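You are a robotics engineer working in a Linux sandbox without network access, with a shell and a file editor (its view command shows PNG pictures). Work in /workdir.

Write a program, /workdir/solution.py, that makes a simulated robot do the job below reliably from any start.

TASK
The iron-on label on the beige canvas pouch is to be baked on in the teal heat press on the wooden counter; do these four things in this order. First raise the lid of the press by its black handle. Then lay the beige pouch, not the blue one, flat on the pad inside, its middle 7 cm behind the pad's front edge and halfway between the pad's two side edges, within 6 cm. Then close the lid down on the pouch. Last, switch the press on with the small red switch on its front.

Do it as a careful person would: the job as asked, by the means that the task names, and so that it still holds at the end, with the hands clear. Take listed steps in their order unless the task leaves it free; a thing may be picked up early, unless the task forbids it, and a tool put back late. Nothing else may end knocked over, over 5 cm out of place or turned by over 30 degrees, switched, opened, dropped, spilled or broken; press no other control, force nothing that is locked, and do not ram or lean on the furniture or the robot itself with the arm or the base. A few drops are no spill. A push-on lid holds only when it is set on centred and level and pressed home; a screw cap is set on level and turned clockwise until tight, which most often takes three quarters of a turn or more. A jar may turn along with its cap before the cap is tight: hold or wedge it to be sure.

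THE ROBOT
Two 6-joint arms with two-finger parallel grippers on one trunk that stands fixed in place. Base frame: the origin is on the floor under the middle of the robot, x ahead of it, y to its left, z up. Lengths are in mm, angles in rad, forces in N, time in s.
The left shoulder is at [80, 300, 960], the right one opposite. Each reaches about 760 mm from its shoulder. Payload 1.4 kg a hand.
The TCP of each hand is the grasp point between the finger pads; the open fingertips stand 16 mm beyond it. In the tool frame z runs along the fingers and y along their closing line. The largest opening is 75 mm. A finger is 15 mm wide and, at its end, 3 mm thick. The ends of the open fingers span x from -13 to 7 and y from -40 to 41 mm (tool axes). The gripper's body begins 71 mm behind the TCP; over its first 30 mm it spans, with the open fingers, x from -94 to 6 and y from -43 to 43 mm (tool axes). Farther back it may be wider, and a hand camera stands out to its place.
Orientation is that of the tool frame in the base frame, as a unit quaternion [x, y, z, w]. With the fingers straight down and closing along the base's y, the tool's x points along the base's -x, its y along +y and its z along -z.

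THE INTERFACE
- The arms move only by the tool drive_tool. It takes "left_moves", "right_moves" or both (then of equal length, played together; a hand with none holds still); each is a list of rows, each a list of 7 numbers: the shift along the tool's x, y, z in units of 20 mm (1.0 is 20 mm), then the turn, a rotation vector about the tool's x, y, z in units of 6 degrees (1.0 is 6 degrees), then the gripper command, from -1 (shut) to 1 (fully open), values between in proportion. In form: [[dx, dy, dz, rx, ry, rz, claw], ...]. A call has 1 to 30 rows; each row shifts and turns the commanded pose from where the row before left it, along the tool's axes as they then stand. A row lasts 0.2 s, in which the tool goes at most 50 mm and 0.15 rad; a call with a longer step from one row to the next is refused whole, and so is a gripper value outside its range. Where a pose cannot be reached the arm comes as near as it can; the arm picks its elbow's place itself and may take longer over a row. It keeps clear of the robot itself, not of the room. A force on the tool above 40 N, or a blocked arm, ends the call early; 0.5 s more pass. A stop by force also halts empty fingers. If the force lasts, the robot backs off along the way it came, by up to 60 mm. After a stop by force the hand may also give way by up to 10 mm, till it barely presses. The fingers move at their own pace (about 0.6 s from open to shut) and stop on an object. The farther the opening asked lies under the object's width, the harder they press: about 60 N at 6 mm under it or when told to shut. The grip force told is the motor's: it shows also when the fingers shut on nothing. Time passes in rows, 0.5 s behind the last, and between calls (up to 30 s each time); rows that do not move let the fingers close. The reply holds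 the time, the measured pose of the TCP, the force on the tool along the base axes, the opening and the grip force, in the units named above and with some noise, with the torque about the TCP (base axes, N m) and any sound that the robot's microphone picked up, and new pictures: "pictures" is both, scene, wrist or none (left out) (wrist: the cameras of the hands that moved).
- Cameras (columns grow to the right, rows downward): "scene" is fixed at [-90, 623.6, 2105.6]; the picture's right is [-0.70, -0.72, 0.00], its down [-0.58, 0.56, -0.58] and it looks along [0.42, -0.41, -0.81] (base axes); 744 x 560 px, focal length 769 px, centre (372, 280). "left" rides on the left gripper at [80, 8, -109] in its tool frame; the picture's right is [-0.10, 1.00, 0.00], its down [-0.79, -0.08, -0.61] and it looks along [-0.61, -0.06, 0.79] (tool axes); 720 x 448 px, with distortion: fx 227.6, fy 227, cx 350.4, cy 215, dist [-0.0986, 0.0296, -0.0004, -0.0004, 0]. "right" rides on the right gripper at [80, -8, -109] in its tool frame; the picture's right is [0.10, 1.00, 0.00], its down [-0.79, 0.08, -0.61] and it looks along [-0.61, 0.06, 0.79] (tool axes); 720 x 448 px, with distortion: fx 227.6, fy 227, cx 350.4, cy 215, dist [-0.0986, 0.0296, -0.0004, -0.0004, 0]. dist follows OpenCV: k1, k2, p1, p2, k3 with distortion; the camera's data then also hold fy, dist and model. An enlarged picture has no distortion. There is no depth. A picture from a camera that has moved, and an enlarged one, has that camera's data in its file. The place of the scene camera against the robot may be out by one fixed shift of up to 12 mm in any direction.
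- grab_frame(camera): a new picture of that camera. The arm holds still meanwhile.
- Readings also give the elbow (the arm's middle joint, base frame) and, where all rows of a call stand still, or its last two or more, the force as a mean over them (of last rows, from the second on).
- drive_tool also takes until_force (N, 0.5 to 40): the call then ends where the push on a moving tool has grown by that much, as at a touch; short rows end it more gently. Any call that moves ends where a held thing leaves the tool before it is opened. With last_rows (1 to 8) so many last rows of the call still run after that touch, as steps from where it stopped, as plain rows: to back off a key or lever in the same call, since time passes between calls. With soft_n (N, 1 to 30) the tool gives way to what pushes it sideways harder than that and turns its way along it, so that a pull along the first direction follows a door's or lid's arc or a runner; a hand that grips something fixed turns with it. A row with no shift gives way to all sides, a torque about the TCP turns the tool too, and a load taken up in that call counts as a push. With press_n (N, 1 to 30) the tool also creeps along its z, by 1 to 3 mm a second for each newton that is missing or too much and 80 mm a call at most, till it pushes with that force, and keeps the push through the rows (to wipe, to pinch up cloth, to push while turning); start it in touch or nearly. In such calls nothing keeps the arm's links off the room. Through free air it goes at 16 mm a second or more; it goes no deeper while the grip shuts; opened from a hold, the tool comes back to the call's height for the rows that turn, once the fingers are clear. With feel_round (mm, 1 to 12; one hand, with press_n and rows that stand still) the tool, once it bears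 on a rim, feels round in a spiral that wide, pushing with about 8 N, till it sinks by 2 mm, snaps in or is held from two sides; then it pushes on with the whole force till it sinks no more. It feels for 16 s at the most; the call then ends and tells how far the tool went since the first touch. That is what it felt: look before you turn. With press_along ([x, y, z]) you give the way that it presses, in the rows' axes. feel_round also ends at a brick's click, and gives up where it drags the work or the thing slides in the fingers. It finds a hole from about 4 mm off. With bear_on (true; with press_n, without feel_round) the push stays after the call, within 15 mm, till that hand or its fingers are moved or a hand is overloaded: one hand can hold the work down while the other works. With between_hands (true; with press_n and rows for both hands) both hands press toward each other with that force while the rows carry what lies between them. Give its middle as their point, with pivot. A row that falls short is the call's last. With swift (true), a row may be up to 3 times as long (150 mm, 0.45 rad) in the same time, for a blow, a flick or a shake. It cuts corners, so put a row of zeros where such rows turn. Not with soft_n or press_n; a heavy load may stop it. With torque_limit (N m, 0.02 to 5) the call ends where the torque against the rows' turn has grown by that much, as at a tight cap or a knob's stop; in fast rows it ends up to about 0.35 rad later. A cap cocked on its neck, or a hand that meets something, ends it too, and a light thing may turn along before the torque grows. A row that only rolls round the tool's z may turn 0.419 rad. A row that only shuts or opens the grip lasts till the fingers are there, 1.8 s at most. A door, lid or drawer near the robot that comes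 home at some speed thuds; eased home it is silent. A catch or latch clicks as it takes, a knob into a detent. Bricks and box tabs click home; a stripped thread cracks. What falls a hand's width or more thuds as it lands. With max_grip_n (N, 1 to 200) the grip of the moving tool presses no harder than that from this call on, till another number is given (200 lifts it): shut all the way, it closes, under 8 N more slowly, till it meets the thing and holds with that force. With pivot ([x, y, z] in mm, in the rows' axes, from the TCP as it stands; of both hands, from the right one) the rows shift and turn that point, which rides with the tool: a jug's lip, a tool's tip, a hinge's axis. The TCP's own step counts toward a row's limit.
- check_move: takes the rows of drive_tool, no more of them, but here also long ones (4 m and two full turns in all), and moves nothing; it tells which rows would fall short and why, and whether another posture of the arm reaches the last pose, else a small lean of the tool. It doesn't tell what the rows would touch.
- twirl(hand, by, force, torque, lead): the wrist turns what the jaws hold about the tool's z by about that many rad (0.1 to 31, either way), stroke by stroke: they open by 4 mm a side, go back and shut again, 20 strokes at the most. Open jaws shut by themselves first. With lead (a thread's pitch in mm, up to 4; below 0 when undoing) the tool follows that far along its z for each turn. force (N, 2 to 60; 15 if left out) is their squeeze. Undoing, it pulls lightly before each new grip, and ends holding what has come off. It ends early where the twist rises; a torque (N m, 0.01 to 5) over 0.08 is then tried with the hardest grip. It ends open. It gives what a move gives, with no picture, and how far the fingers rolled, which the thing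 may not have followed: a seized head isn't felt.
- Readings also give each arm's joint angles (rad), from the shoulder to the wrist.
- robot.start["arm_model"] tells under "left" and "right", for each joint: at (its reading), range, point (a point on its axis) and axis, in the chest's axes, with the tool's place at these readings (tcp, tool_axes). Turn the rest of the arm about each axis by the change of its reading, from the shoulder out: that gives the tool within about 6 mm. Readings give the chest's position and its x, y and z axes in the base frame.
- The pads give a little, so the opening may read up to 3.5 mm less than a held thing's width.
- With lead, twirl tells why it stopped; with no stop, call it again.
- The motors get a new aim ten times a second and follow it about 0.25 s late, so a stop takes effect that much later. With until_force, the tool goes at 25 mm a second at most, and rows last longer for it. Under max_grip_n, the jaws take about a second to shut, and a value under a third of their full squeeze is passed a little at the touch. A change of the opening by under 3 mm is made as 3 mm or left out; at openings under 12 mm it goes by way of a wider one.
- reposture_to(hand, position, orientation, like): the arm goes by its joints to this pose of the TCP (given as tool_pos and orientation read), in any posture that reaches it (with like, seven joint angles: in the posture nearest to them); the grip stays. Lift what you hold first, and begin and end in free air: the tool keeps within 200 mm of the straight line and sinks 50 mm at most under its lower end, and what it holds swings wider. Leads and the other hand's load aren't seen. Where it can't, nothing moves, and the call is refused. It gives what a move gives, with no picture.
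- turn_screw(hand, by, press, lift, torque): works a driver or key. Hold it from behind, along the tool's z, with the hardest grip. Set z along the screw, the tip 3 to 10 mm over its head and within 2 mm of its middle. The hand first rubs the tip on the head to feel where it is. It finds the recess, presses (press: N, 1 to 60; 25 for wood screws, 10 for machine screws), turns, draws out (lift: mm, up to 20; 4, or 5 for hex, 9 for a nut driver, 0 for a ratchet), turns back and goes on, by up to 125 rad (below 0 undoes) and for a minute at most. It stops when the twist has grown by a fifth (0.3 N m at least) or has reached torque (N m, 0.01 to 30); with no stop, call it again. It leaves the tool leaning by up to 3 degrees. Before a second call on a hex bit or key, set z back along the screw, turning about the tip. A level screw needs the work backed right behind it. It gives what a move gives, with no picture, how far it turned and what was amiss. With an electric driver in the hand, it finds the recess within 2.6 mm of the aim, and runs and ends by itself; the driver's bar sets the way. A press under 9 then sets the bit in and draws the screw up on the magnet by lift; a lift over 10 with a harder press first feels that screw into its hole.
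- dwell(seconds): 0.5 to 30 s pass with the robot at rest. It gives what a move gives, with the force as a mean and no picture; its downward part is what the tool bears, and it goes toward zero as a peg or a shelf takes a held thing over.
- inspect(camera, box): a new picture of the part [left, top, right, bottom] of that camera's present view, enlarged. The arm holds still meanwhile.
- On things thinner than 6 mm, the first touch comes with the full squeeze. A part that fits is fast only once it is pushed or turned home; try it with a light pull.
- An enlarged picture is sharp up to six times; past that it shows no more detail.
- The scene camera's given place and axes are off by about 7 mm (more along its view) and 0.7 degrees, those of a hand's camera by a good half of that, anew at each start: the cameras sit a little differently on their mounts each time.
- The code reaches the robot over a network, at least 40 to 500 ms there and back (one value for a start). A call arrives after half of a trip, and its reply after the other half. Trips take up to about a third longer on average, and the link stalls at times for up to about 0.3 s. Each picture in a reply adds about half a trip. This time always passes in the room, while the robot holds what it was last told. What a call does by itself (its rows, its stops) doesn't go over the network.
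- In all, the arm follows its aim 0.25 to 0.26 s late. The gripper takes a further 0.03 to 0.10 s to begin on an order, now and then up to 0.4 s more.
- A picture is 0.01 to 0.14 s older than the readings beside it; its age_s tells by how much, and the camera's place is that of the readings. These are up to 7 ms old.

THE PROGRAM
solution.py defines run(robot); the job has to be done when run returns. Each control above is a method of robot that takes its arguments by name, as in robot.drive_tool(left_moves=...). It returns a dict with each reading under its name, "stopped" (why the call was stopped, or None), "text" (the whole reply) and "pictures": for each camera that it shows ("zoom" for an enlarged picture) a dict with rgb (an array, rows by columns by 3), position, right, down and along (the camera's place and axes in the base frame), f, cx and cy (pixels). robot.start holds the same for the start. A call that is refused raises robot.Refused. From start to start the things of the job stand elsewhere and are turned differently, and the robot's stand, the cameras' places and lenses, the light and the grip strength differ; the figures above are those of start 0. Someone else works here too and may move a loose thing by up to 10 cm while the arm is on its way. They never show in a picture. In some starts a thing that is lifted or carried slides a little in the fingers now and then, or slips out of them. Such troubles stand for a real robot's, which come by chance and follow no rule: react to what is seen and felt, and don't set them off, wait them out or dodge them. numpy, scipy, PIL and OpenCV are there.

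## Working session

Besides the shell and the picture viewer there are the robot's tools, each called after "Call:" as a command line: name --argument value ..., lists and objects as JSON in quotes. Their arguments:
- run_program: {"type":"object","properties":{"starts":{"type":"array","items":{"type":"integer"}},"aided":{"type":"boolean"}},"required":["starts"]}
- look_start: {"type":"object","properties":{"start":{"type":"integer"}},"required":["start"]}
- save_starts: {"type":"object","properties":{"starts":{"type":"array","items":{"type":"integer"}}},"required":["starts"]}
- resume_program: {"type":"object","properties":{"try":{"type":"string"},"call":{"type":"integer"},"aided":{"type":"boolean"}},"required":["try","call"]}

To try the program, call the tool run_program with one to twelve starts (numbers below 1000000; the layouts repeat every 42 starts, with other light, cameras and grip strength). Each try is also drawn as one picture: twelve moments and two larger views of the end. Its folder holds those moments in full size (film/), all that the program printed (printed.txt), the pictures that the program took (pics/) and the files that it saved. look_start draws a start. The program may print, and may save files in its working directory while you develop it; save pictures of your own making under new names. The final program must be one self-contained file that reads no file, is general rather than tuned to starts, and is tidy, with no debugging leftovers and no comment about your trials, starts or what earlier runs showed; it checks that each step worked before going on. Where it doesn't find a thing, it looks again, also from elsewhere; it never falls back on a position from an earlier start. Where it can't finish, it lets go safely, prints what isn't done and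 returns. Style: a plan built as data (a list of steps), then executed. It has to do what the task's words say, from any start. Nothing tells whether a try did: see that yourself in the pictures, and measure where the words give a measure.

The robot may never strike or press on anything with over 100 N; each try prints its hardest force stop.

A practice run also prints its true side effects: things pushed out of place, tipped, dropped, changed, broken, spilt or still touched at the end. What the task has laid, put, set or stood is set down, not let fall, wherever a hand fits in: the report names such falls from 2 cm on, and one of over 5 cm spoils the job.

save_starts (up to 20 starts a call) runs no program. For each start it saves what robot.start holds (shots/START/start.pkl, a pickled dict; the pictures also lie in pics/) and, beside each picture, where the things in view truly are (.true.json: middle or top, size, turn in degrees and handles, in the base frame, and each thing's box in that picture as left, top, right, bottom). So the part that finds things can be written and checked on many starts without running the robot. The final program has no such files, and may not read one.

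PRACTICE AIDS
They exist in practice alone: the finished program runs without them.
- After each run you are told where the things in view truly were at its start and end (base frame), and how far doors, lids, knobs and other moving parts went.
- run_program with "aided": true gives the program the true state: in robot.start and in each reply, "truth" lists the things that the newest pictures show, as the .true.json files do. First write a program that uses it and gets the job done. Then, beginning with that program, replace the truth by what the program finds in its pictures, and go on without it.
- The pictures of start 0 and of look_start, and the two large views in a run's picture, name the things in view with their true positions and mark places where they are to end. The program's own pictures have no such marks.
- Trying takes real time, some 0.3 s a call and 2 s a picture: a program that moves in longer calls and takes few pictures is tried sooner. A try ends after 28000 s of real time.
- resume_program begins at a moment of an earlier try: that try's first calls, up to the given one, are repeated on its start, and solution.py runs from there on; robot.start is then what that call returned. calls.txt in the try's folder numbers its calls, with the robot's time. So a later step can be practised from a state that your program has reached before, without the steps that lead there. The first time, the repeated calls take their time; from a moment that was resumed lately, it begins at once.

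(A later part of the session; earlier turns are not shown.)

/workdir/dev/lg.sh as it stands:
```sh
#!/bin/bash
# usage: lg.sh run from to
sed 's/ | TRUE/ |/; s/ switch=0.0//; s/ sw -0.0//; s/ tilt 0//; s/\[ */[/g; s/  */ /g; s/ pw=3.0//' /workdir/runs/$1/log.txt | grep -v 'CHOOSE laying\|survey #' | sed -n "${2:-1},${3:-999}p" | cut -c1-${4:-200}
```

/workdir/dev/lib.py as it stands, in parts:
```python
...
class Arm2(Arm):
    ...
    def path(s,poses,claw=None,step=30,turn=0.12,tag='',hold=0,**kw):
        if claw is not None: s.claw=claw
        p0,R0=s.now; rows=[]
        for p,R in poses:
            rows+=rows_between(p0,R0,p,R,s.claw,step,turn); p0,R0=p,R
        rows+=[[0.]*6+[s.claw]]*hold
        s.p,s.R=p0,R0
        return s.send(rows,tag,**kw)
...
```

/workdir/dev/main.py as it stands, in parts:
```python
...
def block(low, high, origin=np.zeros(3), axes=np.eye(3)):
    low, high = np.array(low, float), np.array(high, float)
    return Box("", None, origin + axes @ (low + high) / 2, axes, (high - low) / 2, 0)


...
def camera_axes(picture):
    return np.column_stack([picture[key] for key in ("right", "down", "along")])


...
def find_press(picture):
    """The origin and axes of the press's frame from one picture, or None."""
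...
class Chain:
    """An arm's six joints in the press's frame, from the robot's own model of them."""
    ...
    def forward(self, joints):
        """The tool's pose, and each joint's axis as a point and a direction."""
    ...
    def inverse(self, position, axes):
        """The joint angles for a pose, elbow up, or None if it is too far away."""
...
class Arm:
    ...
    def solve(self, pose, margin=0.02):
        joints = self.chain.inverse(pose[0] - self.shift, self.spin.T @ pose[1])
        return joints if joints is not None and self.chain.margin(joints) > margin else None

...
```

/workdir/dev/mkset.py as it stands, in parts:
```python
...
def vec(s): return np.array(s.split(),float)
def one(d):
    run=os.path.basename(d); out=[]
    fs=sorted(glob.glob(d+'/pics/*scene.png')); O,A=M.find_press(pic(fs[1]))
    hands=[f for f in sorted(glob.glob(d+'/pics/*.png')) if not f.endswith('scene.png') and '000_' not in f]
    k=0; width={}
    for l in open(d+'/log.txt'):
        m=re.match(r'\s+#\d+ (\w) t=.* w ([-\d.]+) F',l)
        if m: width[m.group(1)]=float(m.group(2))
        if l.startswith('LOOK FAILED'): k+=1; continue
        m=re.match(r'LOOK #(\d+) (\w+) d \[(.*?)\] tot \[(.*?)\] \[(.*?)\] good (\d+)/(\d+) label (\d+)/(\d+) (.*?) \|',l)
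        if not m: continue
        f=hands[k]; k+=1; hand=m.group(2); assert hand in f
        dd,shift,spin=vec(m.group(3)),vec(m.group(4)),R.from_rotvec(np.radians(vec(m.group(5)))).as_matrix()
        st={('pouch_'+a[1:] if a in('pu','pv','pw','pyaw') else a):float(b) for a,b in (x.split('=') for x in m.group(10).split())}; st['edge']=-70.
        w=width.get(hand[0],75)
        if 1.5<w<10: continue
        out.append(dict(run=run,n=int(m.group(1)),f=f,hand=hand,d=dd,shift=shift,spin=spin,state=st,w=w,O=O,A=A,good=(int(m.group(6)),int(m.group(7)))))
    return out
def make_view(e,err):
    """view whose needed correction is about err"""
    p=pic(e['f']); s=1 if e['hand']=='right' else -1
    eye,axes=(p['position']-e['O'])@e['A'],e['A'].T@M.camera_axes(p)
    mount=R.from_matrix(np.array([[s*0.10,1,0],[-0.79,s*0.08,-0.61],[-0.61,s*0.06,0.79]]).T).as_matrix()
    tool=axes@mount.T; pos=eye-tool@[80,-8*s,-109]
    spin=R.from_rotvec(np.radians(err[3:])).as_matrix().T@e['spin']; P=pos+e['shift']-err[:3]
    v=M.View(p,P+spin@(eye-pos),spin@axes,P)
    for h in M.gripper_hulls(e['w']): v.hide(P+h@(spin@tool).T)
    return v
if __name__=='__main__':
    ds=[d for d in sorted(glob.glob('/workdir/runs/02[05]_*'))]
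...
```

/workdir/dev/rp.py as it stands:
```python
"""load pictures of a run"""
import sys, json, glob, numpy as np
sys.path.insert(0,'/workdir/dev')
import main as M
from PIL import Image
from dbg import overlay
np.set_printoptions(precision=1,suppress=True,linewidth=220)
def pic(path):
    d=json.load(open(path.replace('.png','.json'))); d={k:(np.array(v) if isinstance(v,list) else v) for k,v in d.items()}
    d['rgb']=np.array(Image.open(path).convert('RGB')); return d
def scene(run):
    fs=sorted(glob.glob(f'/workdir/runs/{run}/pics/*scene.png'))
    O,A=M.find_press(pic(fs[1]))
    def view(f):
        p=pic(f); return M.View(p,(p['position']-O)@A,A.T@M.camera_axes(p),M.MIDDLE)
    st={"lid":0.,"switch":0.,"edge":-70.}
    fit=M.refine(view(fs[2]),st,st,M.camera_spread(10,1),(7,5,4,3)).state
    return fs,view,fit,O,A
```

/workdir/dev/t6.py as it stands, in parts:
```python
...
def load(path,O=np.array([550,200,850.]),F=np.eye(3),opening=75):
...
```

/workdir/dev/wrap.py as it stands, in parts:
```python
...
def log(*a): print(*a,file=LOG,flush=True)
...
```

View /workdir/dev/v1.png

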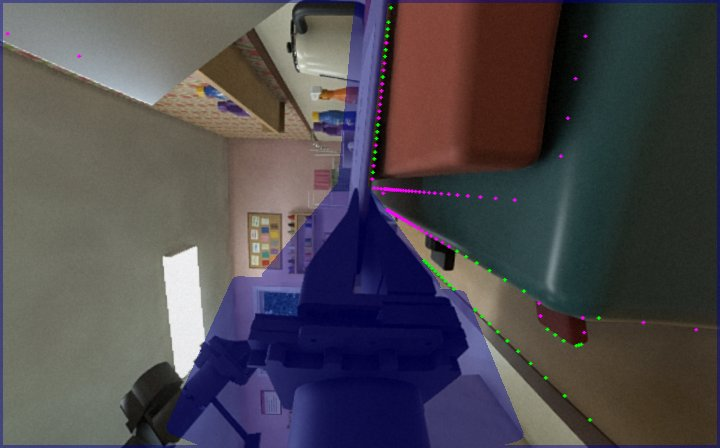

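```bash
cd /workdir/dev; cat > t19.py <<'E'
"""collect (joints, total correction) of all looks"""
from mkset import *
def one2(d):
    run=os.path.basename(d); n=int(run.split('start')[1]); start=pickle.load(open(f'/workdir/shots/{n}/start.pkl','rb'))
    fs=sorted(glob.glob(d+'/pics/*scene.png')); O,A=M.find_press(pic(fs[1]))
    hands=[f for f in sorted(glob.glob(d+'/pics/*.png')) if not f.endswith('scene.png') and '000_' not in f]
    k=0; out=[]; step=''
    for l in open(d+'/log.txt'):
        if l.startswith('====='): step=l[6:11]
        if l.startswith('LOOK FAILED'): k+=1; continue
        m=re.match(r'LOOK #(\d+) (\w+) d \[(.*?)\] tot \[(.*?)\] \[(.*?)\] good (\d+)/(\d+)',l)
        if not m: continue
        f=hands[k]; k+=1; hand=m.group(2); p=json.load(open(f.replace('.png','.json'))); s=1 if hand=='right' else -1
        eye,axes=(np.array(p['position'])-O)@A,A.T@M.camera_axes(p)
        mount=R.from_matrix(np.array([[s*0.10,1,0],[-0.79,s*0.08,-0.61],[-0.61,s*0.06,0.79]]).T).as_matrix()
        tool=axes@mount.T; pos=eye-tool@[80,-8*s,-109]; ch=M.Chain(start,hand,O,A); q=ch.inverse(pos,tool)
        if q is None: continue
        (P,T),pts,ax=ch.forward(q)
        out.append(dict(run=run,n=int(m.group(1)),hand=hand,step=step,q=q,P=P,T=T,pts=pts,ax=ax,c=np.r_[vec(m.group(4)),vec(m.group(5))],good=int(m.group(6))/int(m.group(7))))
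    return out
if __name__=='__main__':
    with Pool(2) as p: L=sum(p.map(one2,sorted(glob.glob('/workdir/runs/02[057]_*'))),[])
    pickle.dump(L,open('corr.pkl','wb')); print(len(L))
E
OMP_NUM_THREADS=1 python t19.py; cat > t20.py <<'E'
import pickle,numpy as np,collections
from scipy.optimize import minimize
np.set_printoptions(precision=2,suppress=True,linewidth=200)
L=[e for e in pickle.load(open('corr.pkl','rb')) if e['good']>0.6]
G=collections.defaultdict(list)
for e in L: G[e['run'],e['hand']].append(e)
r=np.pi/180
def feats(e):
    J=np.vstack([np.cross(e['ax'],e['P']-e['pts']).T*r,e['ax'].T])
    arm=(np.cross(e['ax'],e['P']-e['pts'])@[0,0,-1])/400      # gravity lever of the hand
    base=np.vstack([np.eye(3),np.zeros((3,3))]); yaw=np.r_[np.cross([0,0,1],e['P']-[190,0,90])*r,0,0,1][:,None]
    tool=np.block([[e['T'],np.zeros((3,3))],[np.zeros((3,3)),e['T']]])
    return np.hstack([J,base,yaw,tool,J[:,1:5]*arm[1:5]]),J
for e in L: e['F'],e['J']=feats(e)
def unpack(x):
    s=np.exp(x); return np.r_[s[:6],[s[6]]*3,s[7],[s[8]]*3,[s[9]]*3,[s[10]]*4],s[11:17],np.r_[[s[17]]*3,[s[18]]*3],s[19]
def K(g,x):
    s,sj,sn,ell=unpack(x); F=np.vstack([e['F'] for e in g]); J=np.vstack([e['J'] for e in g]); Q=np.array([e['q'] for e in g])
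    near=np.exp(-np.linalg.norm(Q[:,None]-Q,axis=2)/ell)
    return F*s**2@F.T+(J*sj**2@J.T)*np.kron(near,np.ones((6,6)))+np.diag(np.tile(sn**2,len(g)))
def nll(x):
    t=0
    for g in G.values():
        k=K(g,x); y=np.concatenate([e['c'] for e in g]); c=np.linalg.cholesky(k); z=np.linalg.solve(c,y); t+=.5*z@z+np.log(np.diag(c)).sum()
    return t
x=np.log([1,1,1,2,2,2,8,.5,2,.4,.5,.3,.3,.3,.5,.5,.5,1,.2,1.])
x=minimize(nll,x,method='L-BFGS-B',options=dict(maxiter=40)).x; print(np.exp(x)); np.save('hyp.npy',x)
A,B,info=[],[],[]
for g in G.values():
    k=K(g,x); y=np.concatenate([e['c'] for e in g])
    for i in range(1,len(g)):
        if np.abs(g[i]['q']-g[i-1]['q']).max()<0.5: continue
        pred=k[6*i:6*i+6,:6*i]@np.linalg.solve(k[:6*i,:6*i],y[:6*i]); A.append(g[i]['c']-g[i-1]['c']); B.append(g[i]['c']-pred); info.append((g[i]['run'],g[i]['n']))
for nm,X in (('hold',np.array(A)),('model',np.array(B))):
    print(nm,len(X),'rms',np.sqrt((X**2).mean(0)),'mm pct',np.percentile(np.linalg.norm(X[:,:3],axis=1),[50,90,99,100]),'deg',np.percentile(np.linalg.norm(X[:,3:],axis=1),[50,90,99,100]))
E
OMP_NUM_THREADS=1 python t20.py
```

```text
679
[ 0.57  0.    0.    2.91  1.34  2.72 11.05  0.41  3.45  0.47  0.23  0.11  0.19  0.01  0.01  0.    0.01  1.41  0.42  1.22]
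hold 285 rms [6.49 5.77 5.49 1.43 1.33 1.34] mm pct [ 6.16 15.51 31.41 32.43] deg [1.57 3.94 5.98 7.78]
model 285 rms [2.32 2.76 3.27 0.57 0.84 0.41] mm pct [ 3.34  7.95 12.33 14.22] deg [0.62 1.36 4.28 5.09]
```

```bash
cd /workdir/dev; cat > t21.py <<'E'
import pickle,numpy as np,collections
np.set_printoptions(precision=1,suppress=True,linewidth=200)
L=pickle.load(open('corr.pkl','rb')); r=np.pi/180
G=collections.defaultdict(list)
for e in L:
    e['J']=np.vstack([np.cross(e['ax'],e['P']-e['pts']).T*r,e['ax'].T]); G[e['run']].append(e)
def run(sj,sb,st,noise,both):
    out=[];info=[]
    for g in G.values():
        for i,e in enumerate(g):
            mine=[x for x in g[:i] if x['hand']==e['hand']]
            if e['good']<0.6: continue
            if mine and np.abs(e['q']-mine[-1]['q']).max()<0.5: continue
            if not mine: continue
            def F(x):
                own=np.hstack([x['J']*sj,np.vstack([x['T'],np.zeros((3,3))])*st]); z=0*own
                return np.hstack([*( (own,z) if x['hand']==e['hand'] else (z,own)),np.eye(6,3)*sb])
            use=g[:i] if both else mine
            A=np.vstack([F(x)/noise[:,None] for x in use]); y=np.concatenate([x['c']/noise for x in use])
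            s=np.linalg.solve(A.T@A+np.eye(A.shape[1]),A.T@y); dq=s[:6]*sj
            out.append(e['c']-mine[-1]['c']-(e['J']-mine[-1]['J'])@dq); info.append((e['run'],e['n'],len(mine)))
    X=np.array(out); few=np.array([k[2]<=3 for k in info]); n=np.linalg.norm(X[:,:3],axis=1)
    print(both,sj,sb,st,noise[[0,3]],'mm',np.percentile(n,[50,90,99,100]),'few looks',np.percentile(n[few],[50,90,100]),'w',np.abs(X[:,2]).max().round(1),'deg',np.percentile(np.linalg.norm(X[:,3:],axis=1),[50,90,99]))
N=lambda a,b:np.r_[[a]*3,[b]*3]
for both in (0,1):
    run(np.zeros(6),11,3.5,N(2.5,.6),both)
    run(np.array([.6,.3,.3,3,1.5,3]),11,3.5,N(2.5,.6),both)
    run(np.array([.6,.3,.3,3,1.5,3]),11,0,N(2.5,.6),both)
    run(np.array([.6,.3,.3,3,1.5,3]),11,0,N(4,.6),both)
    run(np.array([.6,.5,.5,3,2,3]),12,0,N(4,1),both)
E
OMP_NUM_THREADS=1 python t21.py
```

```text
0 [0. 0. 0. 0. 0. 0.] 11 3.5 [2.5 0.6] mm [ 6.2 15.5 31.4 32.4] few looks [ 5.2 15.4 32.4] w 19.4 deg [1.6 3.9 6. ]
0 [0.6 0.3 0.3 3.  1.5 3. ] 11 3.5 [2.5 0.6] mm [ 4.5  9.1 15.6 20.2] few looks [ 4.1  9.  15.4] w 16.7 deg [0.7 1.5 3.9]
0 [0.6 0.3 0.3 3.  1.5 3. ] 11 0 [2.5 0.6] mm [ 4.5  9.2 15.5 19.4] few looks [ 4.   9.  15.4] w 16.5 deg [0.7 1.5 3.9]
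0 [0.6 0.3 0.3 3.  1.5 3. ] 11 0 [4.  0.6] mm [ 4.5  9.3 15.3 20.4] few looks [ 4.1  9.  15.4] w 17.1 deg [0.7 1.5 3.9]
0 [0.6 0.5 0.5 3.  2.  3. ] 12 0 [4 1] mm [ 4.5  9.6 15.3 19.6] few looks [ 4.   9.1 15.4] w 16.7 deg [0.7 1.5 3.9]
1 [0. 0. 0. 0. 0. 0.] 11 3.5 [2.5 0.6] mm [ 6.2 15.5 31.4 32.4] few looks [ 5.2 15.4 32.4] w 19.4 deg [1.6 3.9 6. ]
1 [0.6 0.3 0.3 3.  1.5 3. ] 11 3.5 [2.5 0.6] mm [ 4.6  9.7 16.2 21.6] few looks [ 4.2  8.9 16.1] w 17.1 deg [0.7 1.5 3.9]
1 [0.6 0.3 0.3 3.  1.5 3. ] 11 0 [2.5 0.6] mm [ 5.  10.5 17.6 24.1] few looks [ 4.4  9.2 18.1] w 18.2 deg [0.8 1.8 3.9]
1 [0.6 0.3 0.3 3.  1.5 3. ] 11 0 [4.  0.6] mm [ 4.8 10.2 15.8 24.8] few looks [ 4.2  9.1 16.3] w 18.4 deg [0.8 1.6 3.9]
1 [0.6 0.5 0.5 3.  2.  3. ] 12 0 [4 1] mm [ 4.8 10.6 16.  24.1] few looks [ 4.2  9.2 16.6] w 18.1 deg [0.7 1.6 3.9]
```

```bash
cd /workdir; dev/lg.sh 027_start41 1 30 190 | grep -v SETTLE; for d in runs/027_*; do echo $(basename $d) $(grep "CHOOSE handle" $d/log.txt | sed -n 2p | cut -d' ' -f3-) "|" $(grep -o "TRUE lid [0-9.]*" $d/log.txt | awk '$3>40{print $3}' | uniq | tr '\n' ' '); done | cut -c1-200
```

```text
===== raise the lid
CHOOSE handle 3.54 (left 53.0 -1 15 0 -20 25) base 1.83 margin 0.24 cpu 2.7
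 #5 r t=11 foll/travel p [-313.6 -745.3 243.9] err [0.4 2.2 3.8] [-0.3 -0.6 0.5] w 75.0 F [0. -1. 3.] lead [-0.3 -0.4 0.8 -0.8 0.3 0.1] m 0.93 | lid -0.0 pouch [18. -306. 3.] yaw 122
 #8 l t=22 foll/travel p [-112.7 2.9 173.8] err [0.3 0.1 3.3] [-0.1 -0.4 -0.1] w 56.0 F [1. -0. -5.] lead [0.3 -0.6 -0.3 -0.2 0.4 -0.2] m 0.28 | lid -0.0 pouch [18. -306. 3.] yaw 122
LOOK #10 left d [-12.2 16.6 35.5 -2.3 -6.3 0.5] tot [-12.2 16.6 35.5] [-2.3 -6.3 0.5] good 119/143 label 0/0 lid=-0.2 pu=17.5 pv=-305.9 pyaw=122.4 | lid -0.0 pouch [18. -306. 3.] yaw 122
CHOOSE handle 2.17 (left 53.0 -1 15 0 -20 25) base 1.83 margin 0.25 cpu 1.8
 #11 l t=27 foll/reach p [-68.9 14.4 165.9] err [0.9 0.1 -2.6] [0.4 0.5 0.2] w 56.0 F [-4. 1. 3.] lead [-0.1 0.4 -0.4 0.4 -0.4 0.1] m 0.47 | lid -0.0 pouch [18. -306. 3.] yaw 122
LOOK #13 left d [0.8 -5. -0.3 0.4 -0.8 -0.2] tot [-11.4 11.6 35.2] [-1.9 -7.1 0.3] good 126/160 label 0/0 lid=-0.3 pu=17.5 pv=-305.8 pyaw=122.4 | lid -0.0 pouch [18. -306. 3.] yaw 122
 #14 l t=31 foll/reach p [-25.7 24.6 166.3] err [0.6 -1.5 -1.5] [0.1 0.5 -0. ] w 56.0 F [-4. -0. 0.] lead [-0.3 0.7 -0.2 -0.2 -0.6 0.2] m 0.50 | lid -0.0 pouch [18. -306. 3.] yaw 122
 #15 l t=34 grip/swing_ p [-24.5 24.3 167.4] err [0. 0. 0.] [0. 0. 0.] w 19.8 F [-2. -0. -0.] lead [-0.3 0.3 0. 0.7 -0.6 -0.1] m 0.49 | lid 0.0 pouch [18. -306. 3.] yaw 122
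 #16 l t=38 push/swing_ p [-24.2 26.1 174.1] err [0.3 1.8 6.7] [-1.7 1.7 1. ] w 19.8 F [-14. -0. -15.] lead [-0.4 -3.8 -5.7 -13.4 -0.2 3.5] m 0.45 | lid 0.5 pouch [18. -306. 3.] yaw 122
 #17 l t=42 push/swing_ p [-8.9 26.9 245.4] err [15.3 0.8 71.3] [-3.1 -7.3 0.8] w 21.1 F [7. -1. -12.] lead [-0.1 -4.6 -3.1 -14.4 0.6 5.6] m 0.42 | lid 11.0 pouch [18. -306. 3.] yaw 122
 #18 l t=47 foll/lead_t p [56.7 27.8 359.5] err [-0. 0.9 -12.1] [-0.1 3.3 0.6] w 19.7 F [-11. 1. -4.] lead [-0.5 0.2 -2. -4.6 -1.3 -0.1] m 0.53 | lid 30.0 pouch [18. -306. 3.] yaw 122
 #19 l t=51 foll/lead_t p [180.9 28.9 424.6] err [12.5 1.1 -37. ] [0.5 6.1 0.3] w 19.0 F [-6. -0. -3.] lead [-0.5 -1.4 0.1 -4.9 -1.2 -0.1] m 0.18 | lid 50.8 pouch [18. -306. 3.] yaw 122
 #20 l t=52 push/swing_ p [169.3 27.1 462. ] err [-11.6 -1.9 37.4] [-0.6 -5.7 -0.5] w 19.0 F [15. -1. 7.] lead [0. 0. 1. 3.5 0.7 -0.1] m 0.17 | lid 50.2 pouch [18. -306. 3.] yaw 122
 #20 l t=52 let_/swing_ p [169.3 27.1 462. ] err [0. 0. 0.] [0. 0. 0.] w 19.0 F [15. -1. 7.] lead [0. 0. 1. 3.5 0.7 -0.1] m 0.17 | lid 50.2 pouch [18. -306. 3.] yaw 122
 #21 l t=53 grip/let_go p [173.9 27.3 443.2] err [0. 0. 0.] [0. 0. 0.] w 56.2 F [-2. -0. -1.] lead [0. -0.1 0.3 0.9 0.6 -0.1] m 0.18 | lid 50.1 pouch [18. -306. 3.] yaw 122
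 #22 l t=55 let_/swing_ p [104. 9.8 422.7] err [-1.8 1.9 4.3] [-0.6 -1.7 0.4] w 56.2 F [8. 0. -0.] lead [0.3 -0.6 -0.3 2. 0.2 -0.3] m 0.56 | lid 46.5 pouch [18. -306. 3.] yaw 122
LOOK #24 left d [-9.8 -2.4 1.8 0.4 0.5 0. ] tot [-21.2 9.2 37. ] [-1.6 -6.6 0.3] good 108/116 label 0/0 lid=46.6 pu=17.5 pv=-305.8 pyaw=122.4 | lid 46.5 pouch [18. -306. 3.] yaw 122
===== lay the beige pouch on the pad
CHOOSE pinch_from 7.62 ((-25.8 -316.2 3.0) left -1 0 0 0) base 6.47 margin 0.32 cpu 1.4
CHOOSE stroke 1.22 (right -1 0 59) base 0.00 margin 0.50 cpu 0.0
 #25 l t=65 foll/travel p [-343.2 322.3 277. ] err [-1.7 -3.4 -0.1] [-0.2 0.1 -0. ] w 56.2 F [1. 3. 1.] lead [-0.3 -0.3 -0.6 0.3 -0.2 -0.5] m 0.92 | lid 46.5 pouch [18. -306. 3.] yaw 122
 #26 r t=71 foll/travel p [-44. -307.6 156.8] err [-1.8 1.2 -0.7] [-0.1 0.2 0.1] w 0.0 F [-5. -5. -2.] lead [-0.1 0.8 -0.7 0.3 0.2 -0.5] m 0.49 | lid 46.5 pouch [18. -306. 3.] yaw 122
LOOK #28 right d [14.6 4.5 -1. -3.7 2.3 2.2] tot [14.6 4.5 -1. ] [-3.7 2.3 2.2] good 169/175 label 38/38 lid=46.6 pu=18.3 pv=-307.0 pyaw=122.5 | lid 46.5 pouch [18. -306. 3.] yaw 122
CHOOSE stroke 0.03 (right -1 0 59) base 0.00 margin 0.62 cpu 0.0
 #29 r t=75 foll/reach p [10.2 -310.9 50.8] err [0.1 -0.9 -0.9] [-0.4 0.3 0.4] w 0.0 F [5. 5. 1.] lead [-0.2 0.6 0.7 -0.8 -0.4 -0.1] m 0.84 | lid 46.5 pouch [18. -306. 3.] yaw 122
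LOOK #31 right d [-0.6 0.1 -0.6 -0.1 0.1 0.2] tot [14. 4.6 -1.6] [-3.9 2.4 2.4] good 141/156 label 30/30 lid=47.0 pu=18.5 pv=-307.9 pyaw=122.7 | lid 46.5 pouch [18. -306. 3.] yaw 122
027_start25 2.33 (left 53.0 1 -30 10 -40 0) base 2.02 margin 0.31 cpu 2.1 | 52.5 52.4 52.3
027_start3 1.70 (left 53.0 1 -15 20 -40 0) base 1.69 margin 0.43 cpu 1.5 | 51.5 51.4
027_start32 1.76 (left 53.0 1 -15 20 -40 0) base 1.69 margin 0.42 cpu 1.6 | 53.4 53.3
027_start33 1.70 (left 53.0 1 -15 20 -40 0) base 1.69 margin 0.37 cpu 1.5 | 53.1 53.2 53.1 53.0 52.9 52.8
027_start34 1.68 (left 53.0 -1 15 0 -20 0) base 1.58 margin 0.30 cpu 1.5 | 51.4 51.3
027_start35 1.64 (left 53.0 -1 15 0 -20 0) base 1.58 margin 0.31 cpu 1.6 | 50.9 50.8 50.7
027_start36 1.70 (left 53.0 1 -15 20 -40 0) base 1.69 margin 0.35 cpu 1.7 | 51.0 51.1 51.0
027_start37 3.21 (left 51.0 1 -15 20 -40 25) base 3.17 margin 0.32 cpu 2.6 | 49.1 49.2 49.1 49.0
027_start38 1.67 (left 53.0 -1 15 0 -20 0) base 1.58 margin 0.30 cpu 1.6 | 51.2 50.8
027_start39 2.11 (left 53.0 1 -15 20 -40 25) base 1.94 margin 0.28 cpu 1.8 | 50.9 51.0 50.9
027_start40 2.38 (left 53.0 1 0 20 -40 25) base 1.83 margin 0.26 cpu 2.0 | 52.9
027_start41 2.17 (left 53.0 -1 15 0 -20 25) base 1.83 margin 0.25 cpu 1.8 | 50.8 50.2 50.1 46.5 46.4 46.3
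```

```bash
cd /workdir/dev && wc -l main.py && sed -n 1,480p main.py
```

```text
1356 main.py
"""Bake the iron-on label onto the beige pouch in the heat press.

The job is the list PLAN at the end of this file: raise the lid, lay the pouch on the pad, close
the lid, switch on. Every step is repeated until a picture shows that it is done.

Places are given in the press's frame, in mm: u runs from its front to its back, v to the left and
w up, from the middle of its front edge on the counter. The scene camera finds that frame. The
arms' readings are some degrees and millimetres off, so before each touch the hand's own camera is
matched to a model of the press and the pouch, which tells where the hand truly is.
"""
import itertools
from collections import Counter, namedtuple
from functools import partial

import cv2
import numpy as np
from scipy.ndimage import map_coordinates
from scipy.spatial.transform import Rotation

U, V, W = np.eye(3)

# The press, the counter and the pouch (mm, degrees).
MIDDLE = np.array([190.0, 0.0, 90.0])
HINGE = np.array([360.0, 0.0, 130.0])
BAR = np.array([-30.0, 0.0, 170.0])
BAR_WIDTH = 19.0
PAD_FRONT, PAD_BACK, PAD_HALF_WIDTH, PAD_TOP = 30.0, 280.0, 140.0, 75.0
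SWITCH_PIVOT = np.array([0.0, -120.0, 28.0])
SWITCH_ON = 40.0
TRIM_WIDTH = 12.0
POUCH_HALF = np.array([90.0, 75.0, 3.0])
LABEL_HALF = 52.5

# The job.
GOAL = np.array([PAD_FRONT + 70.0, 0.0])
GOAL_AIMED, GOAL_ALLOWED = 28.0, 50.0
LID_AIMS, LID_OPEN, LID_SHUT = (53.0, 51.0, 48.5), 46.0, 0.8
SWITCH_LIFTS = (15.0, 20.0, 25.0)

# Forces (N).
CATCH_FORCES, SHUTTING_FORCE = (21.0, 25.0, 30.0), 13.0
LID_DRAG = 4.0
SLIDE_PRESS, SLIDE_DRAG = 7.0, 3.0
SWITCH_FORCE = 3.0

# Handling the pouch (mm).
SAFE_INSIDE = (44.0, 37.0, 30.0)  # How far the middle of an overhanging pouch stays behind the edge.
EDGE_GAP, PAD_GAP = 10.0, 7.0
CARRY_HEIGHT = 38.0
SLIDE_COST = 3.0
SLIDE_PITCHES = (30, 54, 59, 64)  # Half-way between flat and steep, the fingertips have little hold.
SEARCH_SPOTS = [(40, -300, 0), (120, 0, PAD_TOP), (200, -300, 0), (60, -480, 0)]

# The gripper (mm).
FINGER_TIP = 16.0
FULL_OPENING = 75.0
EMPTY = 1.5

# The robot's table and its camera pole, in the base frame (mm).
TRUNK = [((-90, -390, 0), (165, 390, 865)), ((-60, -60, 0), (60, 60, 2100))]

# The arms' joints (rad, N m/rad).
PARKED = np.array([0.9, -0.6, 2.1, 0.6, 1.57, 0.0])
SLACK = np.radians([0.2, 0.8, 0.5, 0.45, 0.3, 0.25])
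MOST_LEAD = SLACK + np.radians(0.6)
STIFFNESS = np.array([80.0, 80.0, 80.0, 40.0, 10.0, 10.0])


class Setback(Exception):
    """An attempt cannot go on."""


class Undone(Exception):
    """What the step before has done holds no longer."""


# ---------------------------------------------------------------------------------- geometry

def unit(vector):
    return np.asarray(vector, float) / np.linalg.norm(vector)


def turn(axis, angle):
    """The matrix of a turn by angle (rad) about a unit axis."""
    x, y, z = axis
    skew = np.array([[0, -z, y], [z, 0, -x], [-y, x, 0]])
    return np.eye(3) + np.sin(angle) * skew + (1 - np.cos(angle)) * skew @ skew


def angle_about(axis, a, b):
    """The turn about a unit axis that brings vector a over vector b."""
    return np.arctan2(axis @ np.cross(a, b), a @ b - (a @ axis) * (b @ axis))


def rotation_vector(matrix):
    return Rotation.from_matrix(matrix).as_rotvec()


def tool_axes(pitch, yaw, side, across=None):
    """Fingers pitched down and yawed left (degrees), closing up and down or square to `across`.

    The hand's camera is on the left for side 1 and on the right for side -1.
    """
    z = turn(W, np.radians(yaw)) @ turn(V, np.radians(pitch)) @ U
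    y = side * unit(np.cross(z, np.cross(W, z) if across is None else across))
    return np.column_stack([np.cross(y, z), y, z])


def between(start, end, step, step_angle, least=0):
    """Poses along the straight way from one pose (left out) to another."""
    (p0, r0), (p1, r1) = start, end
    spin = rotation_vector(r0.T @ r1)
    count = int(max(np.linalg.norm(p1 - p0) / step, np.linalg.norm(spin) / step_angle, least)) + 1
    shares = np.arange(1, count + 1) / count
    turns = Rotation.from_rotvec(shares[:, None] * spin).as_matrix()
    return [(p0 + share * (p1 - p0), r0 @ part) for share, part in zip(shares, turns)]


# ------------------------------------------------------------------------------------- model

Box = namedtuple("Box", "name tone centre axes half rounding")
POUCH_KEYS = ("pouch_u", "pouch_v", "pouch_w", "pouch_yaw")


def bar_at(lid):
    return HINGE + turn(V, np.radians(lid)) @ (BAR - HINGE)


def pouch_pose(state):
    return (np.array([state["pouch_u"], state["pouch_v"], state["pouch_w"]]),
            turn(W, np.radians(state["pouch_yaw"])))


def without_pouch(state):
    return {key: value for key, value in state.items() if key not in POUCH_KEYS}


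def model(state):
    """The press, and the pouch if its place is known, as boxes with rounded edges.

    The state holds the angles of lid and switch, the u of the counter's edge and the pouch's pose.
    """
    def box(name, tone, low, high, rounding, axes=np.eye(3), pivot=HINGE):
        low, high = np.array(low, float), np.array(high, float)
        centre = pivot + axes @ ((low + high) / 2 - pivot)
        return Box(name, tone, centre, axes, (high - low) / 2, rounding)

    lid = turn(V, np.radians(state["lid"]))
    lever = turn(V, np.radians(state["switch"] - SWITCH_ON / 2))
    boxes = [
        box("base", "teal", (0, -150, 0), (410, 150, 56), 9),
        box("pad", "red", (PAD_FRONT, -PAD_HALF_WIDTH, 56), (PAD_BACK, PAD_HALF_WIDTH, PAD_TOP), 1.5),
        box("post", "teal", (336, -60, 48), (410, 60, 121), 9),
        box("dial", None, (-20, -65, 17), (0, -35, 47), 3),
        box("switch", "red", (-22, -127, 25), (0, -113, 31), 1.5, lever, SWITCH_PIVOT),
        box("platen", None, (30, -140, 81), (280, 140, 97), 1, lid),
        box("lid", "teal", (29, -141, 93), (281, 141, 125), 10, lid),
        box("beam", None, (150, -30, 125), (370, 30, 143), 3, lid),
        box("bar", "black", (-39.5, -75, 160.5), (-20.5, 75, 179.5), 9.4, lid),
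    ]
    root = np.array([60.0, 0.0, 128.0])
    slope = turn(V, angle_about(V, U, root - BAR))
    for v in (-80, 80):
        centre = HINGE + lid @ ((root + BAR) / 2 + v * V - HINGE)
        boxes.append(Box("leg", "black", centre, lid @ slope, np.array([48, 9.5, 9.5]), 9.4))
    if "pouch_u" in state:
        centre, axes = pouch_pose(state)
        boxes.append(Box("pouch", None, centre, axes, POUCH_HALF, 0.5))
        boxes.append(Box("label", "label", centre + 3.1 * W, axes,
                         np.array([LABEL_HALF, LABEL_HALF, 0.1]), 0.0))
    boxes.append(box("trim", "trim", (state["edge"], -600, -0.1), (state["edge"] + TRIM_WIDTH, 170, 0), 0))
    return boxes


def block(low, high, origin=np.zeros(3), axes=np.eye(3)):
    low, high = np.array(low, float), np.array(high, float)
    return Box("", None, origin + axes @ (low + high) / 2, axes, (high - low) / 2, 0)


def stacked(boxes):
    return Box(*(np.array(column) for column in zip(*boxes)))


def first_hit(eye, rays, boxes, skip=None):
    """For each ray, the share of its length at which it first enters a box, and that box's number."""
    start = np.einsum("bi,bij->bj", eye - boxes.centre, boxes.axes)
    way = np.einsum("ni,bij->nbj", rays, boxes.axes) + 1e-9
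    half = np.maximum(boxes.half - 1 - 0.2 * boxes.rounding[:, None], 0)
    low, high = (-half - start) / way, (half - start) / way
    enter, leave = np.minimum(low, high).max(2), np.maximum(low, high).min(2)
    enter[(enter >= leave) | (enter < 0)] = np.inf
    if skip is not None:
        enter[np.arange(len(rays)), skip] = np.inf
    return enter.min(1), enter.argmin(1)


def distances(points, boxes):
    """The distance of each point from the nearest box; below zero inside one."""
    excess = np.abs(np.einsum("nbi,bij->nbj", points[:, None] - boxes.centre, boxes.axes)) - boxes.half
    return (np.linalg.norm(np.maximum(excess, 0), axis=2) + np.minimum(excess.max(2), 0)).min(1)


def gripper_hulls(opening):
    """Corner points, in tool axes, of the two fingers, the gripper's body and its motor."""
    outline = [(7, 16, 3), (-13, 16, 3), (8, -12, 13), (-25, -12, 13), (-50, -32, 20),
               (8, -58, 30), (-40, -58, 30), (-92, -45, 25), (-92, -58, 30)]
    fingers = [np.array([(x, side * (opening / 2 + y), z) for x, z, thick in outline for y in (0, thick)])
               for side in (-1, 1)]
    body = np.array(list(itertools.product((6, -44, -94), (-43, 0, 43), (-60, -101))), float)
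    motor = np.array(list(itertools.product((-14, -74), (-30, 30), (-101, -135))), float)
    return fingers + [body, motor]


# ------------------------------------------------------------------------------------ vision

TONES = ("teal", "red", "black", "trim", "label")
CAMERA_KEYS = ("shift_u", "shift_v", "shift_w", "turn_u", "turn_v", "turn_w")
Match = namedtuple("Match", "state names good weights")


class View:
    """A picture and the pose in the press's frame that its camera is believed to have.

    A fit corrects that pose by a shift (mm) and a turn (degrees) about `pivot`.
    """

    def __init__(self, picture, eye, axes, pivot=None):
        self.picture, self.eye, self.axes = picture, eye, axes
        self.pivot = eye if pivot is None else pivot
        self.rgb = cv2.GaussianBlur(picture["rgb"].astype(np.float32), (0, 0), 0.7)
        self.open = np.pad(np.ones(np.subtract(self.rgb.shape[:2], 6), np.uint8), 3)
        red, green, blue = self.rgb.transpose(2, 0, 1) + 5
        total = red + green + blue
        grey = 1.5 - 10 * np.ptp(self.rgb, axis=2) / total
        self.tones = np.stack([
            np.clip((green - red) / total / 0.14 + 0.1, 0, 1) * np.clip(2.6 - 20 * (blue - green) / total, 0, 1),
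            np.clip(((red - 2 * green + blue) / total - 0.08) / 0.12, 0, 1),
            np.clip((380 - total) / 150, 0, 1) * np.clip(grey, 0, 1),
            -1.5 * np.log(total),
            (np.log(blue) - 0.5 * np.log(red)) / 0.25,
        ])

    def hide(self, points):
        """Leave out the part of the picture that a convex thing covers."""
        pixels, _ = self.project(points)
        hull = cv2.convexHull(np.clip(pixels, -5000, 5000).astype(np.int32))
        cv2.fillConvexPoly(self.open, hull, 0)
        cv2.polylines(self.open, [hull], True, 0, 12)

    def pose(self, correction):
        """Place and axes of the camera after a correction, or after each of a stack of them."""
        spin = Rotation.from_rotvec(np.radians(correction[..., 3:])).as_matrix()
        return self.pivot + correction[..., :3] + spin @ (self.eye - self.pivot), spin @ self.axes

    def project(self, points, correction=np.zeros(6)):
        """The pixels of points, and whether each lies in the open part of the picture."""
        eye, axes = self.pose(correction)
        local = (points - eye[..., None, :]) @ axes
        flat = local[..., :2] / np.maximum(local[..., 2:], 1.0)
        square = (flat ** 2).sum(-1, keepdims=True)
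        k1, k2 = self.picture.get("dist", (0, 0))[:2]
        focal = [self.picture["f"], self.picture.get("fy", self.picture["f"])]
        bounded = np.minimum(square, 5)
        pixels = flat * (1 + k1 * bounded + k2 * bounded ** 2) * focal + [self.picture["cx"], self.picture["cy"]]
        return pixels, (local[..., 2] > 10) & (self.open[self.index(pixels)] > 0)

    def index(self, pixels):
        rows, columns = self.open.shape
        return (np.clip(pixels[..., 1], 0, rows - 1).astype(int),
                np.clip(pixels[..., 0], 0, columns - 1).astype(int))

    def sample(self, image, pixels):
        return map_coordinates(image, [pixels[..., 1] - 0.5, pixels[..., 0] - 0.5], order=1, mode="nearest")


def camera_axes(picture):
    return np.column_stack([picture[key] for key in ("right", "down", "along")])


def correction_in(state):
    return np.array([state.get(key, 0.0) for key in CAMERA_KEYS])


class Outline:
    """Points on the model's contours that a camera can see, each with the tone on its inner side."""

    def __init__(self, view, state, spacing=10.0):
        self.view = view
        self.eye = view.pose(correction_in(state))[0]
        boxes = model(state)
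        rows = []
        for number, box in enumerate(boxes):
            seen_from = (self.eye - box.centre) @ box.axes
            for along, *signs in itertools.product(range(3), (-1, 1), (-1, 1)):
                others = [(along + 1) % 3, (along + 2) % 3]
                facing = signs * seen_from[others] > box.half[others]
                length = box.half[along] - box.rounding
                outer_trim = box.name == "trim" and (along != 1 or signs[1] < 0)
                if box.tone and facing[0] != facing[1] and length > 1 and not outer_trim:
                    count = max(3, int(2 * length / spacing))
                    spots = np.zeros((count, 3))
                    spots[:, others] = signs
                    spots[:, along] = 0.95 * ((np.arange(count) + 0.5) / count * 2 - 1)
                    rows += [(number, along, *spot) for spot in spots]
        self.rows = np.array(rows)
        self.rows = self.rows[self.stands_out(stacked(boxes), state)]
        owners = self.rows[:, 0].astype(int)
        self.names = np.array([box.name for box in boxes])[owners]
        self.tones = np.array([TONES.index(boxes[owner].tone) for owner in owners], int)
        self.points, outward, along = self.place(state)
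        correction = correction_in(state)
        self.pixels, self.inside = view.project(self.points, correction)
        tangent = view.project(self.points + along, correction)[0] - self.pixels
        scale = np.linalg.norm(tangent, axis=1) + 1e-9
        self.weights = np.clip(1.5 * scale, 0.2, 2.0)
        normal = tangent[:, ::-1] * [1, -1] / scale[:, None]
        away = view.project(self.points + outward, correction)[0] - self.pixels
        self.normals = normal * np.sign((normal * away).sum(1, keepdims=True))

    def place(self, state):
        """The contour points for a state, with their outward and lengthwise directions."""
        boxes = stacked(model(state))
        owner, along = self.rows[:, :2].astype(int).T
        axes, rounding, spots = boxes.axes[owner], boxes.rounding[owner, None], self.rows[:, 2:]
        core = boxes.centre[owner] + np.einsum("nij,nj->ni", axes, spots * (boxes.half[owner] - rounding))
        lengthwise = axes[np.arange(len(owner)), :, along]
        corner = np.einsum("nij,nj->ni", axes, spots * (np.arange(3) != along[:, None]))
        outward = np.cross(lengthwise, core - self.eye)
        outward /= np.linalg.norm(outward, axis=1, keepdims=True)
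        outward *= np.sign((outward * corner).sum(1, keepdims=True))
        return core + rounding * outward, outward, lengthwise

    def stands_out(self, boxes, state):
        """Which points are neither covered nor seen against a box of their own tone."""
        points, outward, _ = self.place(state)
        owner = self.rows[:, 0].astype(int)
        rays = points + 0.3 * outward - self.eye
        nearest, other = first_hit(self.eye, rays, boxes, skip=owner)
        alike = np.isfinite(nearest) & (boxes.tone[other] == boxes.tone[owner])
        return (nearest > 1 - 3 / np.linalg.norm(rays, axis=1)) & ~alike

    def agreement(self, corrections, reach):
        """For each correction of the camera, how well the tones change across the contours."""
        pixels, inside = self.view.project(self.points, corrections)
        total = 0
        for share in (0.4, 1.0):
            inner, outer = (self.view.tones[(self.tones, *self.view.index(pixels + sign * share * reach * self.normals))]
                            for sign in (-1, 1))
            total = total + np.clip(inner - outer, -0.5, 1)
        return (total * inside) @ self.weights / 2

    def search(self, reach):
        """The picture's edge within reach (pixels) of each point, and whether there is one."""
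        offsets = np.arange(-reach - 3, reach + 3.1, 0.5)
        lines = self.pixels[:, None] + offsets[:, None] * self.normals[:, None]
        profile = np.zeros(lines.shape[:2])
        for tone in set(self.tones):
            profile[self.tones == tone] = self.view.sample(self.view.tones[tone], lines[self.tones == tone])
        kernel = np.r_[np.ones(6), 0, -np.ones(6)] / 6
        drop = np.lib.stride_tricks.sliding_window_view(profile, len(kernel), axis=1) @ kernel
        drop *= self.view.open[self.view.index(lines[:, 6:-6])]
        best = (np.minimum(drop, 0.7 + 0.3 * drop) * (1 - 0.3 * np.abs(offsets[6:-6]) / reach)).argmax(1)
        found = self.inside & (drop[np.arange(len(best)), best] > 0.3)
        fine = offsets[6:-6][best, None] + np.arange(-3, 3.1, 0.5)
        lines = self.pixels[:, None] + fine[..., None] * self.normals[:, None]
        colours = np.stack([self.view.sample(self.view.rgb[..., k], lines) for k in range(3)], -1)
        change = np.einsum("nsc,nc->ns", np.diff(colours, axis=1), colours[:, -1] - colours[:, 0])
        weight = np.maximum(change, 0) ** 2 + 1e-9
        return (weight * (fine[:, 1:] - 0.25)).sum(1) / weight.sum(1), found


def refine(view, state, prior, spread, reaches):
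    """Move the values named in spread until the model's contours lie on the picture's edges.

    Each is held to its value in prior by its spread, a standard deviation.
    """
    keys = list(spread)
    sigma = np.array([spread[key] for key in keys])
    mean = np.array([prior.get(key, 0.0) for key in keys])
    state = {**dict.fromkeys(keys, 0.0), **state}
    for reach in reaches:
        outline = Outline(view, state)
        offsets, found = outline.search(reach)

        def displacement(key):
            trial = {**state, key: state[key] + 0.05}
            points = outline.points if key in CAMERA_KEYS else outline.place(trial)[0]
            pixels = view.project(points, correction_in(trial))[0]
            return ((pixels - outline.pixels) * outline.normals).sum(1)[found] / 0.05

        slopes = np.column_stack([displacement(key) for key in keys])
        values, offsets = np.array([state[key] for key in keys]), offsets[found]
        trust = outline.weights[found] / max(1.5, reach / 3) ** 2
        step = np.zeros(len(keys))
        for scale in (1, 0.6, 0.4, 0.25, 0.25):
            weight = trust / (1 + ((offsets - slopes @ step) / (scale * reach)) ** 2)
            step = np.linalg.solve(slopes.T * weight @ slopes + np.diag(sigma ** -2.0),
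                                   slopes.T * weight @ offsets + (mean - values) / sigma ** 2)
        state.update(zip(keys, values + step))
    outline = Outline(view, state)
    offsets, found = outline.search(4)
    good = found & (np.abs(offsets) < 1.8)
    return Match(state, *(column[outline.inside] for column in (outline.names, good, outline.weights)))


def camera_spread(shift, angle):
    return dict(zip(CAMERA_KEYS, [shift] * 3 + [angle] * 3))


def register(view, state, spread):
    """Fit a camera that may be far off: draw corrections, breed the best, refine the leaders."""
    sigma = np.array([spread[key] for key in CAMERA_KEYS])
    outline = Outline(view, state, spacing=20.0)
    random = np.random.default_rng(0)
    drawn = random.normal(size=(2500, 6)) * sigma
    for reach, scatter in ((16, 0.3), (10, 0.15), (6, 0.0)):
        score = outline.agreement(drawn, reach) - 0.7 * ((drawn / sigma) ** 2).sum(1)
        ranked = drawn[np.argsort(-score)]
        drawn = np.repeat(ranked[:30], 50, axis=0) + random.normal(size=(1500, 6)) * sigma * scatter
    leaders = []
    for candidate in ranked[:600]:
        if len(leaders) < 4 and all(np.linalg.norm((candidate - leader) / sigma) > 1.2 for leader in leaders):
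            leaders.append(candidate)
    matches = [refine(view, {**state, **dict(zip(CAMERA_KEYS, start))}, state, spread, reaches)
               for start in [np.zeros(6), *leaders] for reaches in ((14, 10, 7, 5, 4), (7, 5, 4, 4))]
    return max(matches, key=lambda match: merit(match, sigma))


def merit(match, sigma):
    return match.weights @ np.where(match.good, 1, -0.3) - ((correction_in(match.state) / sigma) ** 2).sum()


def scan(view, state, key, values):
    """Of the given values for one entry of the state, the one that suits the picture best."""
    return max(values, key=lambda value: Outline(view, {**state, key: value}).agreement(correction_in(state), 4))


def find_press(picture):
    """The origin and axes of the press's frame from one picture, or None."""
    eye, axes = picture["position"], camera_axes(picture)
    view = View(picture, eye, axes)
    state = {"lid": 0.0, "switch": 0.0, "edge": -70.0}
    teal = cv2.morphologyEx((view.tones[0] > 0.6).astype(np.uint8), cv2.MORPH_CLOSE, np.ones((9, 9)))
    _, _, stats, centres = cv2.connectedComponentsWithStats(teal)
    shifts = np.array([(u, v, 0, 0, 0, 0) for u in range(-45, 46, 15) for v in range(-45, 46, 15)], float)
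    guesses = []
    for column, row in centres[1:][np.argsort(-stats[1:, cv2.CC_STAT_AREA])[:3]]:
        ray = axes @ [(column - picture["cx"]) / picture["f"], (row - picture["cy"]) / picture["f"], 1]
        for height in (750, 850, 950):
            middle = eye + ray * (height + MIDDLE[2] - eye[2]) / ray[2]
            if ray[2] > 0 or np.linalg.norm(middle[:2]) > 1300:
                continue
            for yaw in np.arctan2(middle[1], middle[0]) + np.radians(np.arange(-84, 85, 6)):
                frame = turn(W, yaw)
                origin = middle - frame @ MIDDLE
                view.eye = view.pivot = (eye - origin) @ frame
                view.axes = frame.T @ axes
                score = Outline(view, state, spacing=20.0).agreement(shifts, 8)
                guesses.append((score.max(), view.eye + shifts[score.argmax(), :3], view.axes))
    best = None
    for _, view.eye, view.axes in sorted(guesses, key=lambda guess: -guess[0])[:5]:
        view.pivot = MIDDLE
        spread = {**camera_spread(50, 0.7), "turn_w": 6}
        match = refine(view, state, state, spread, (14, 10, 7, 5, 4, 3))
        if best is None or match.good.sum() > best[0].good.sum():
            best = match, *view.pose(correction_in(match.state))
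    if best is None or best[0].good.sum() < 90:
        return None
    _, local_eye, local_axes = best
    frame = axes @ local_axes.T
    middle = eye + frame @ (MIDDLE - local_eye)
    frame = turn(W, np.arctan2(frame[1, 0], frame[0, 0]))
    return middle - frame @ MIDDLE, frame


def label_spots(view, state, level, u_range, v_range):
    """Where, on a level surface, a pale square lies within a warmer rim: (score, u, v, yaw).

    The other pouch's label lies within a bluer rim and so does not count.
    """
```

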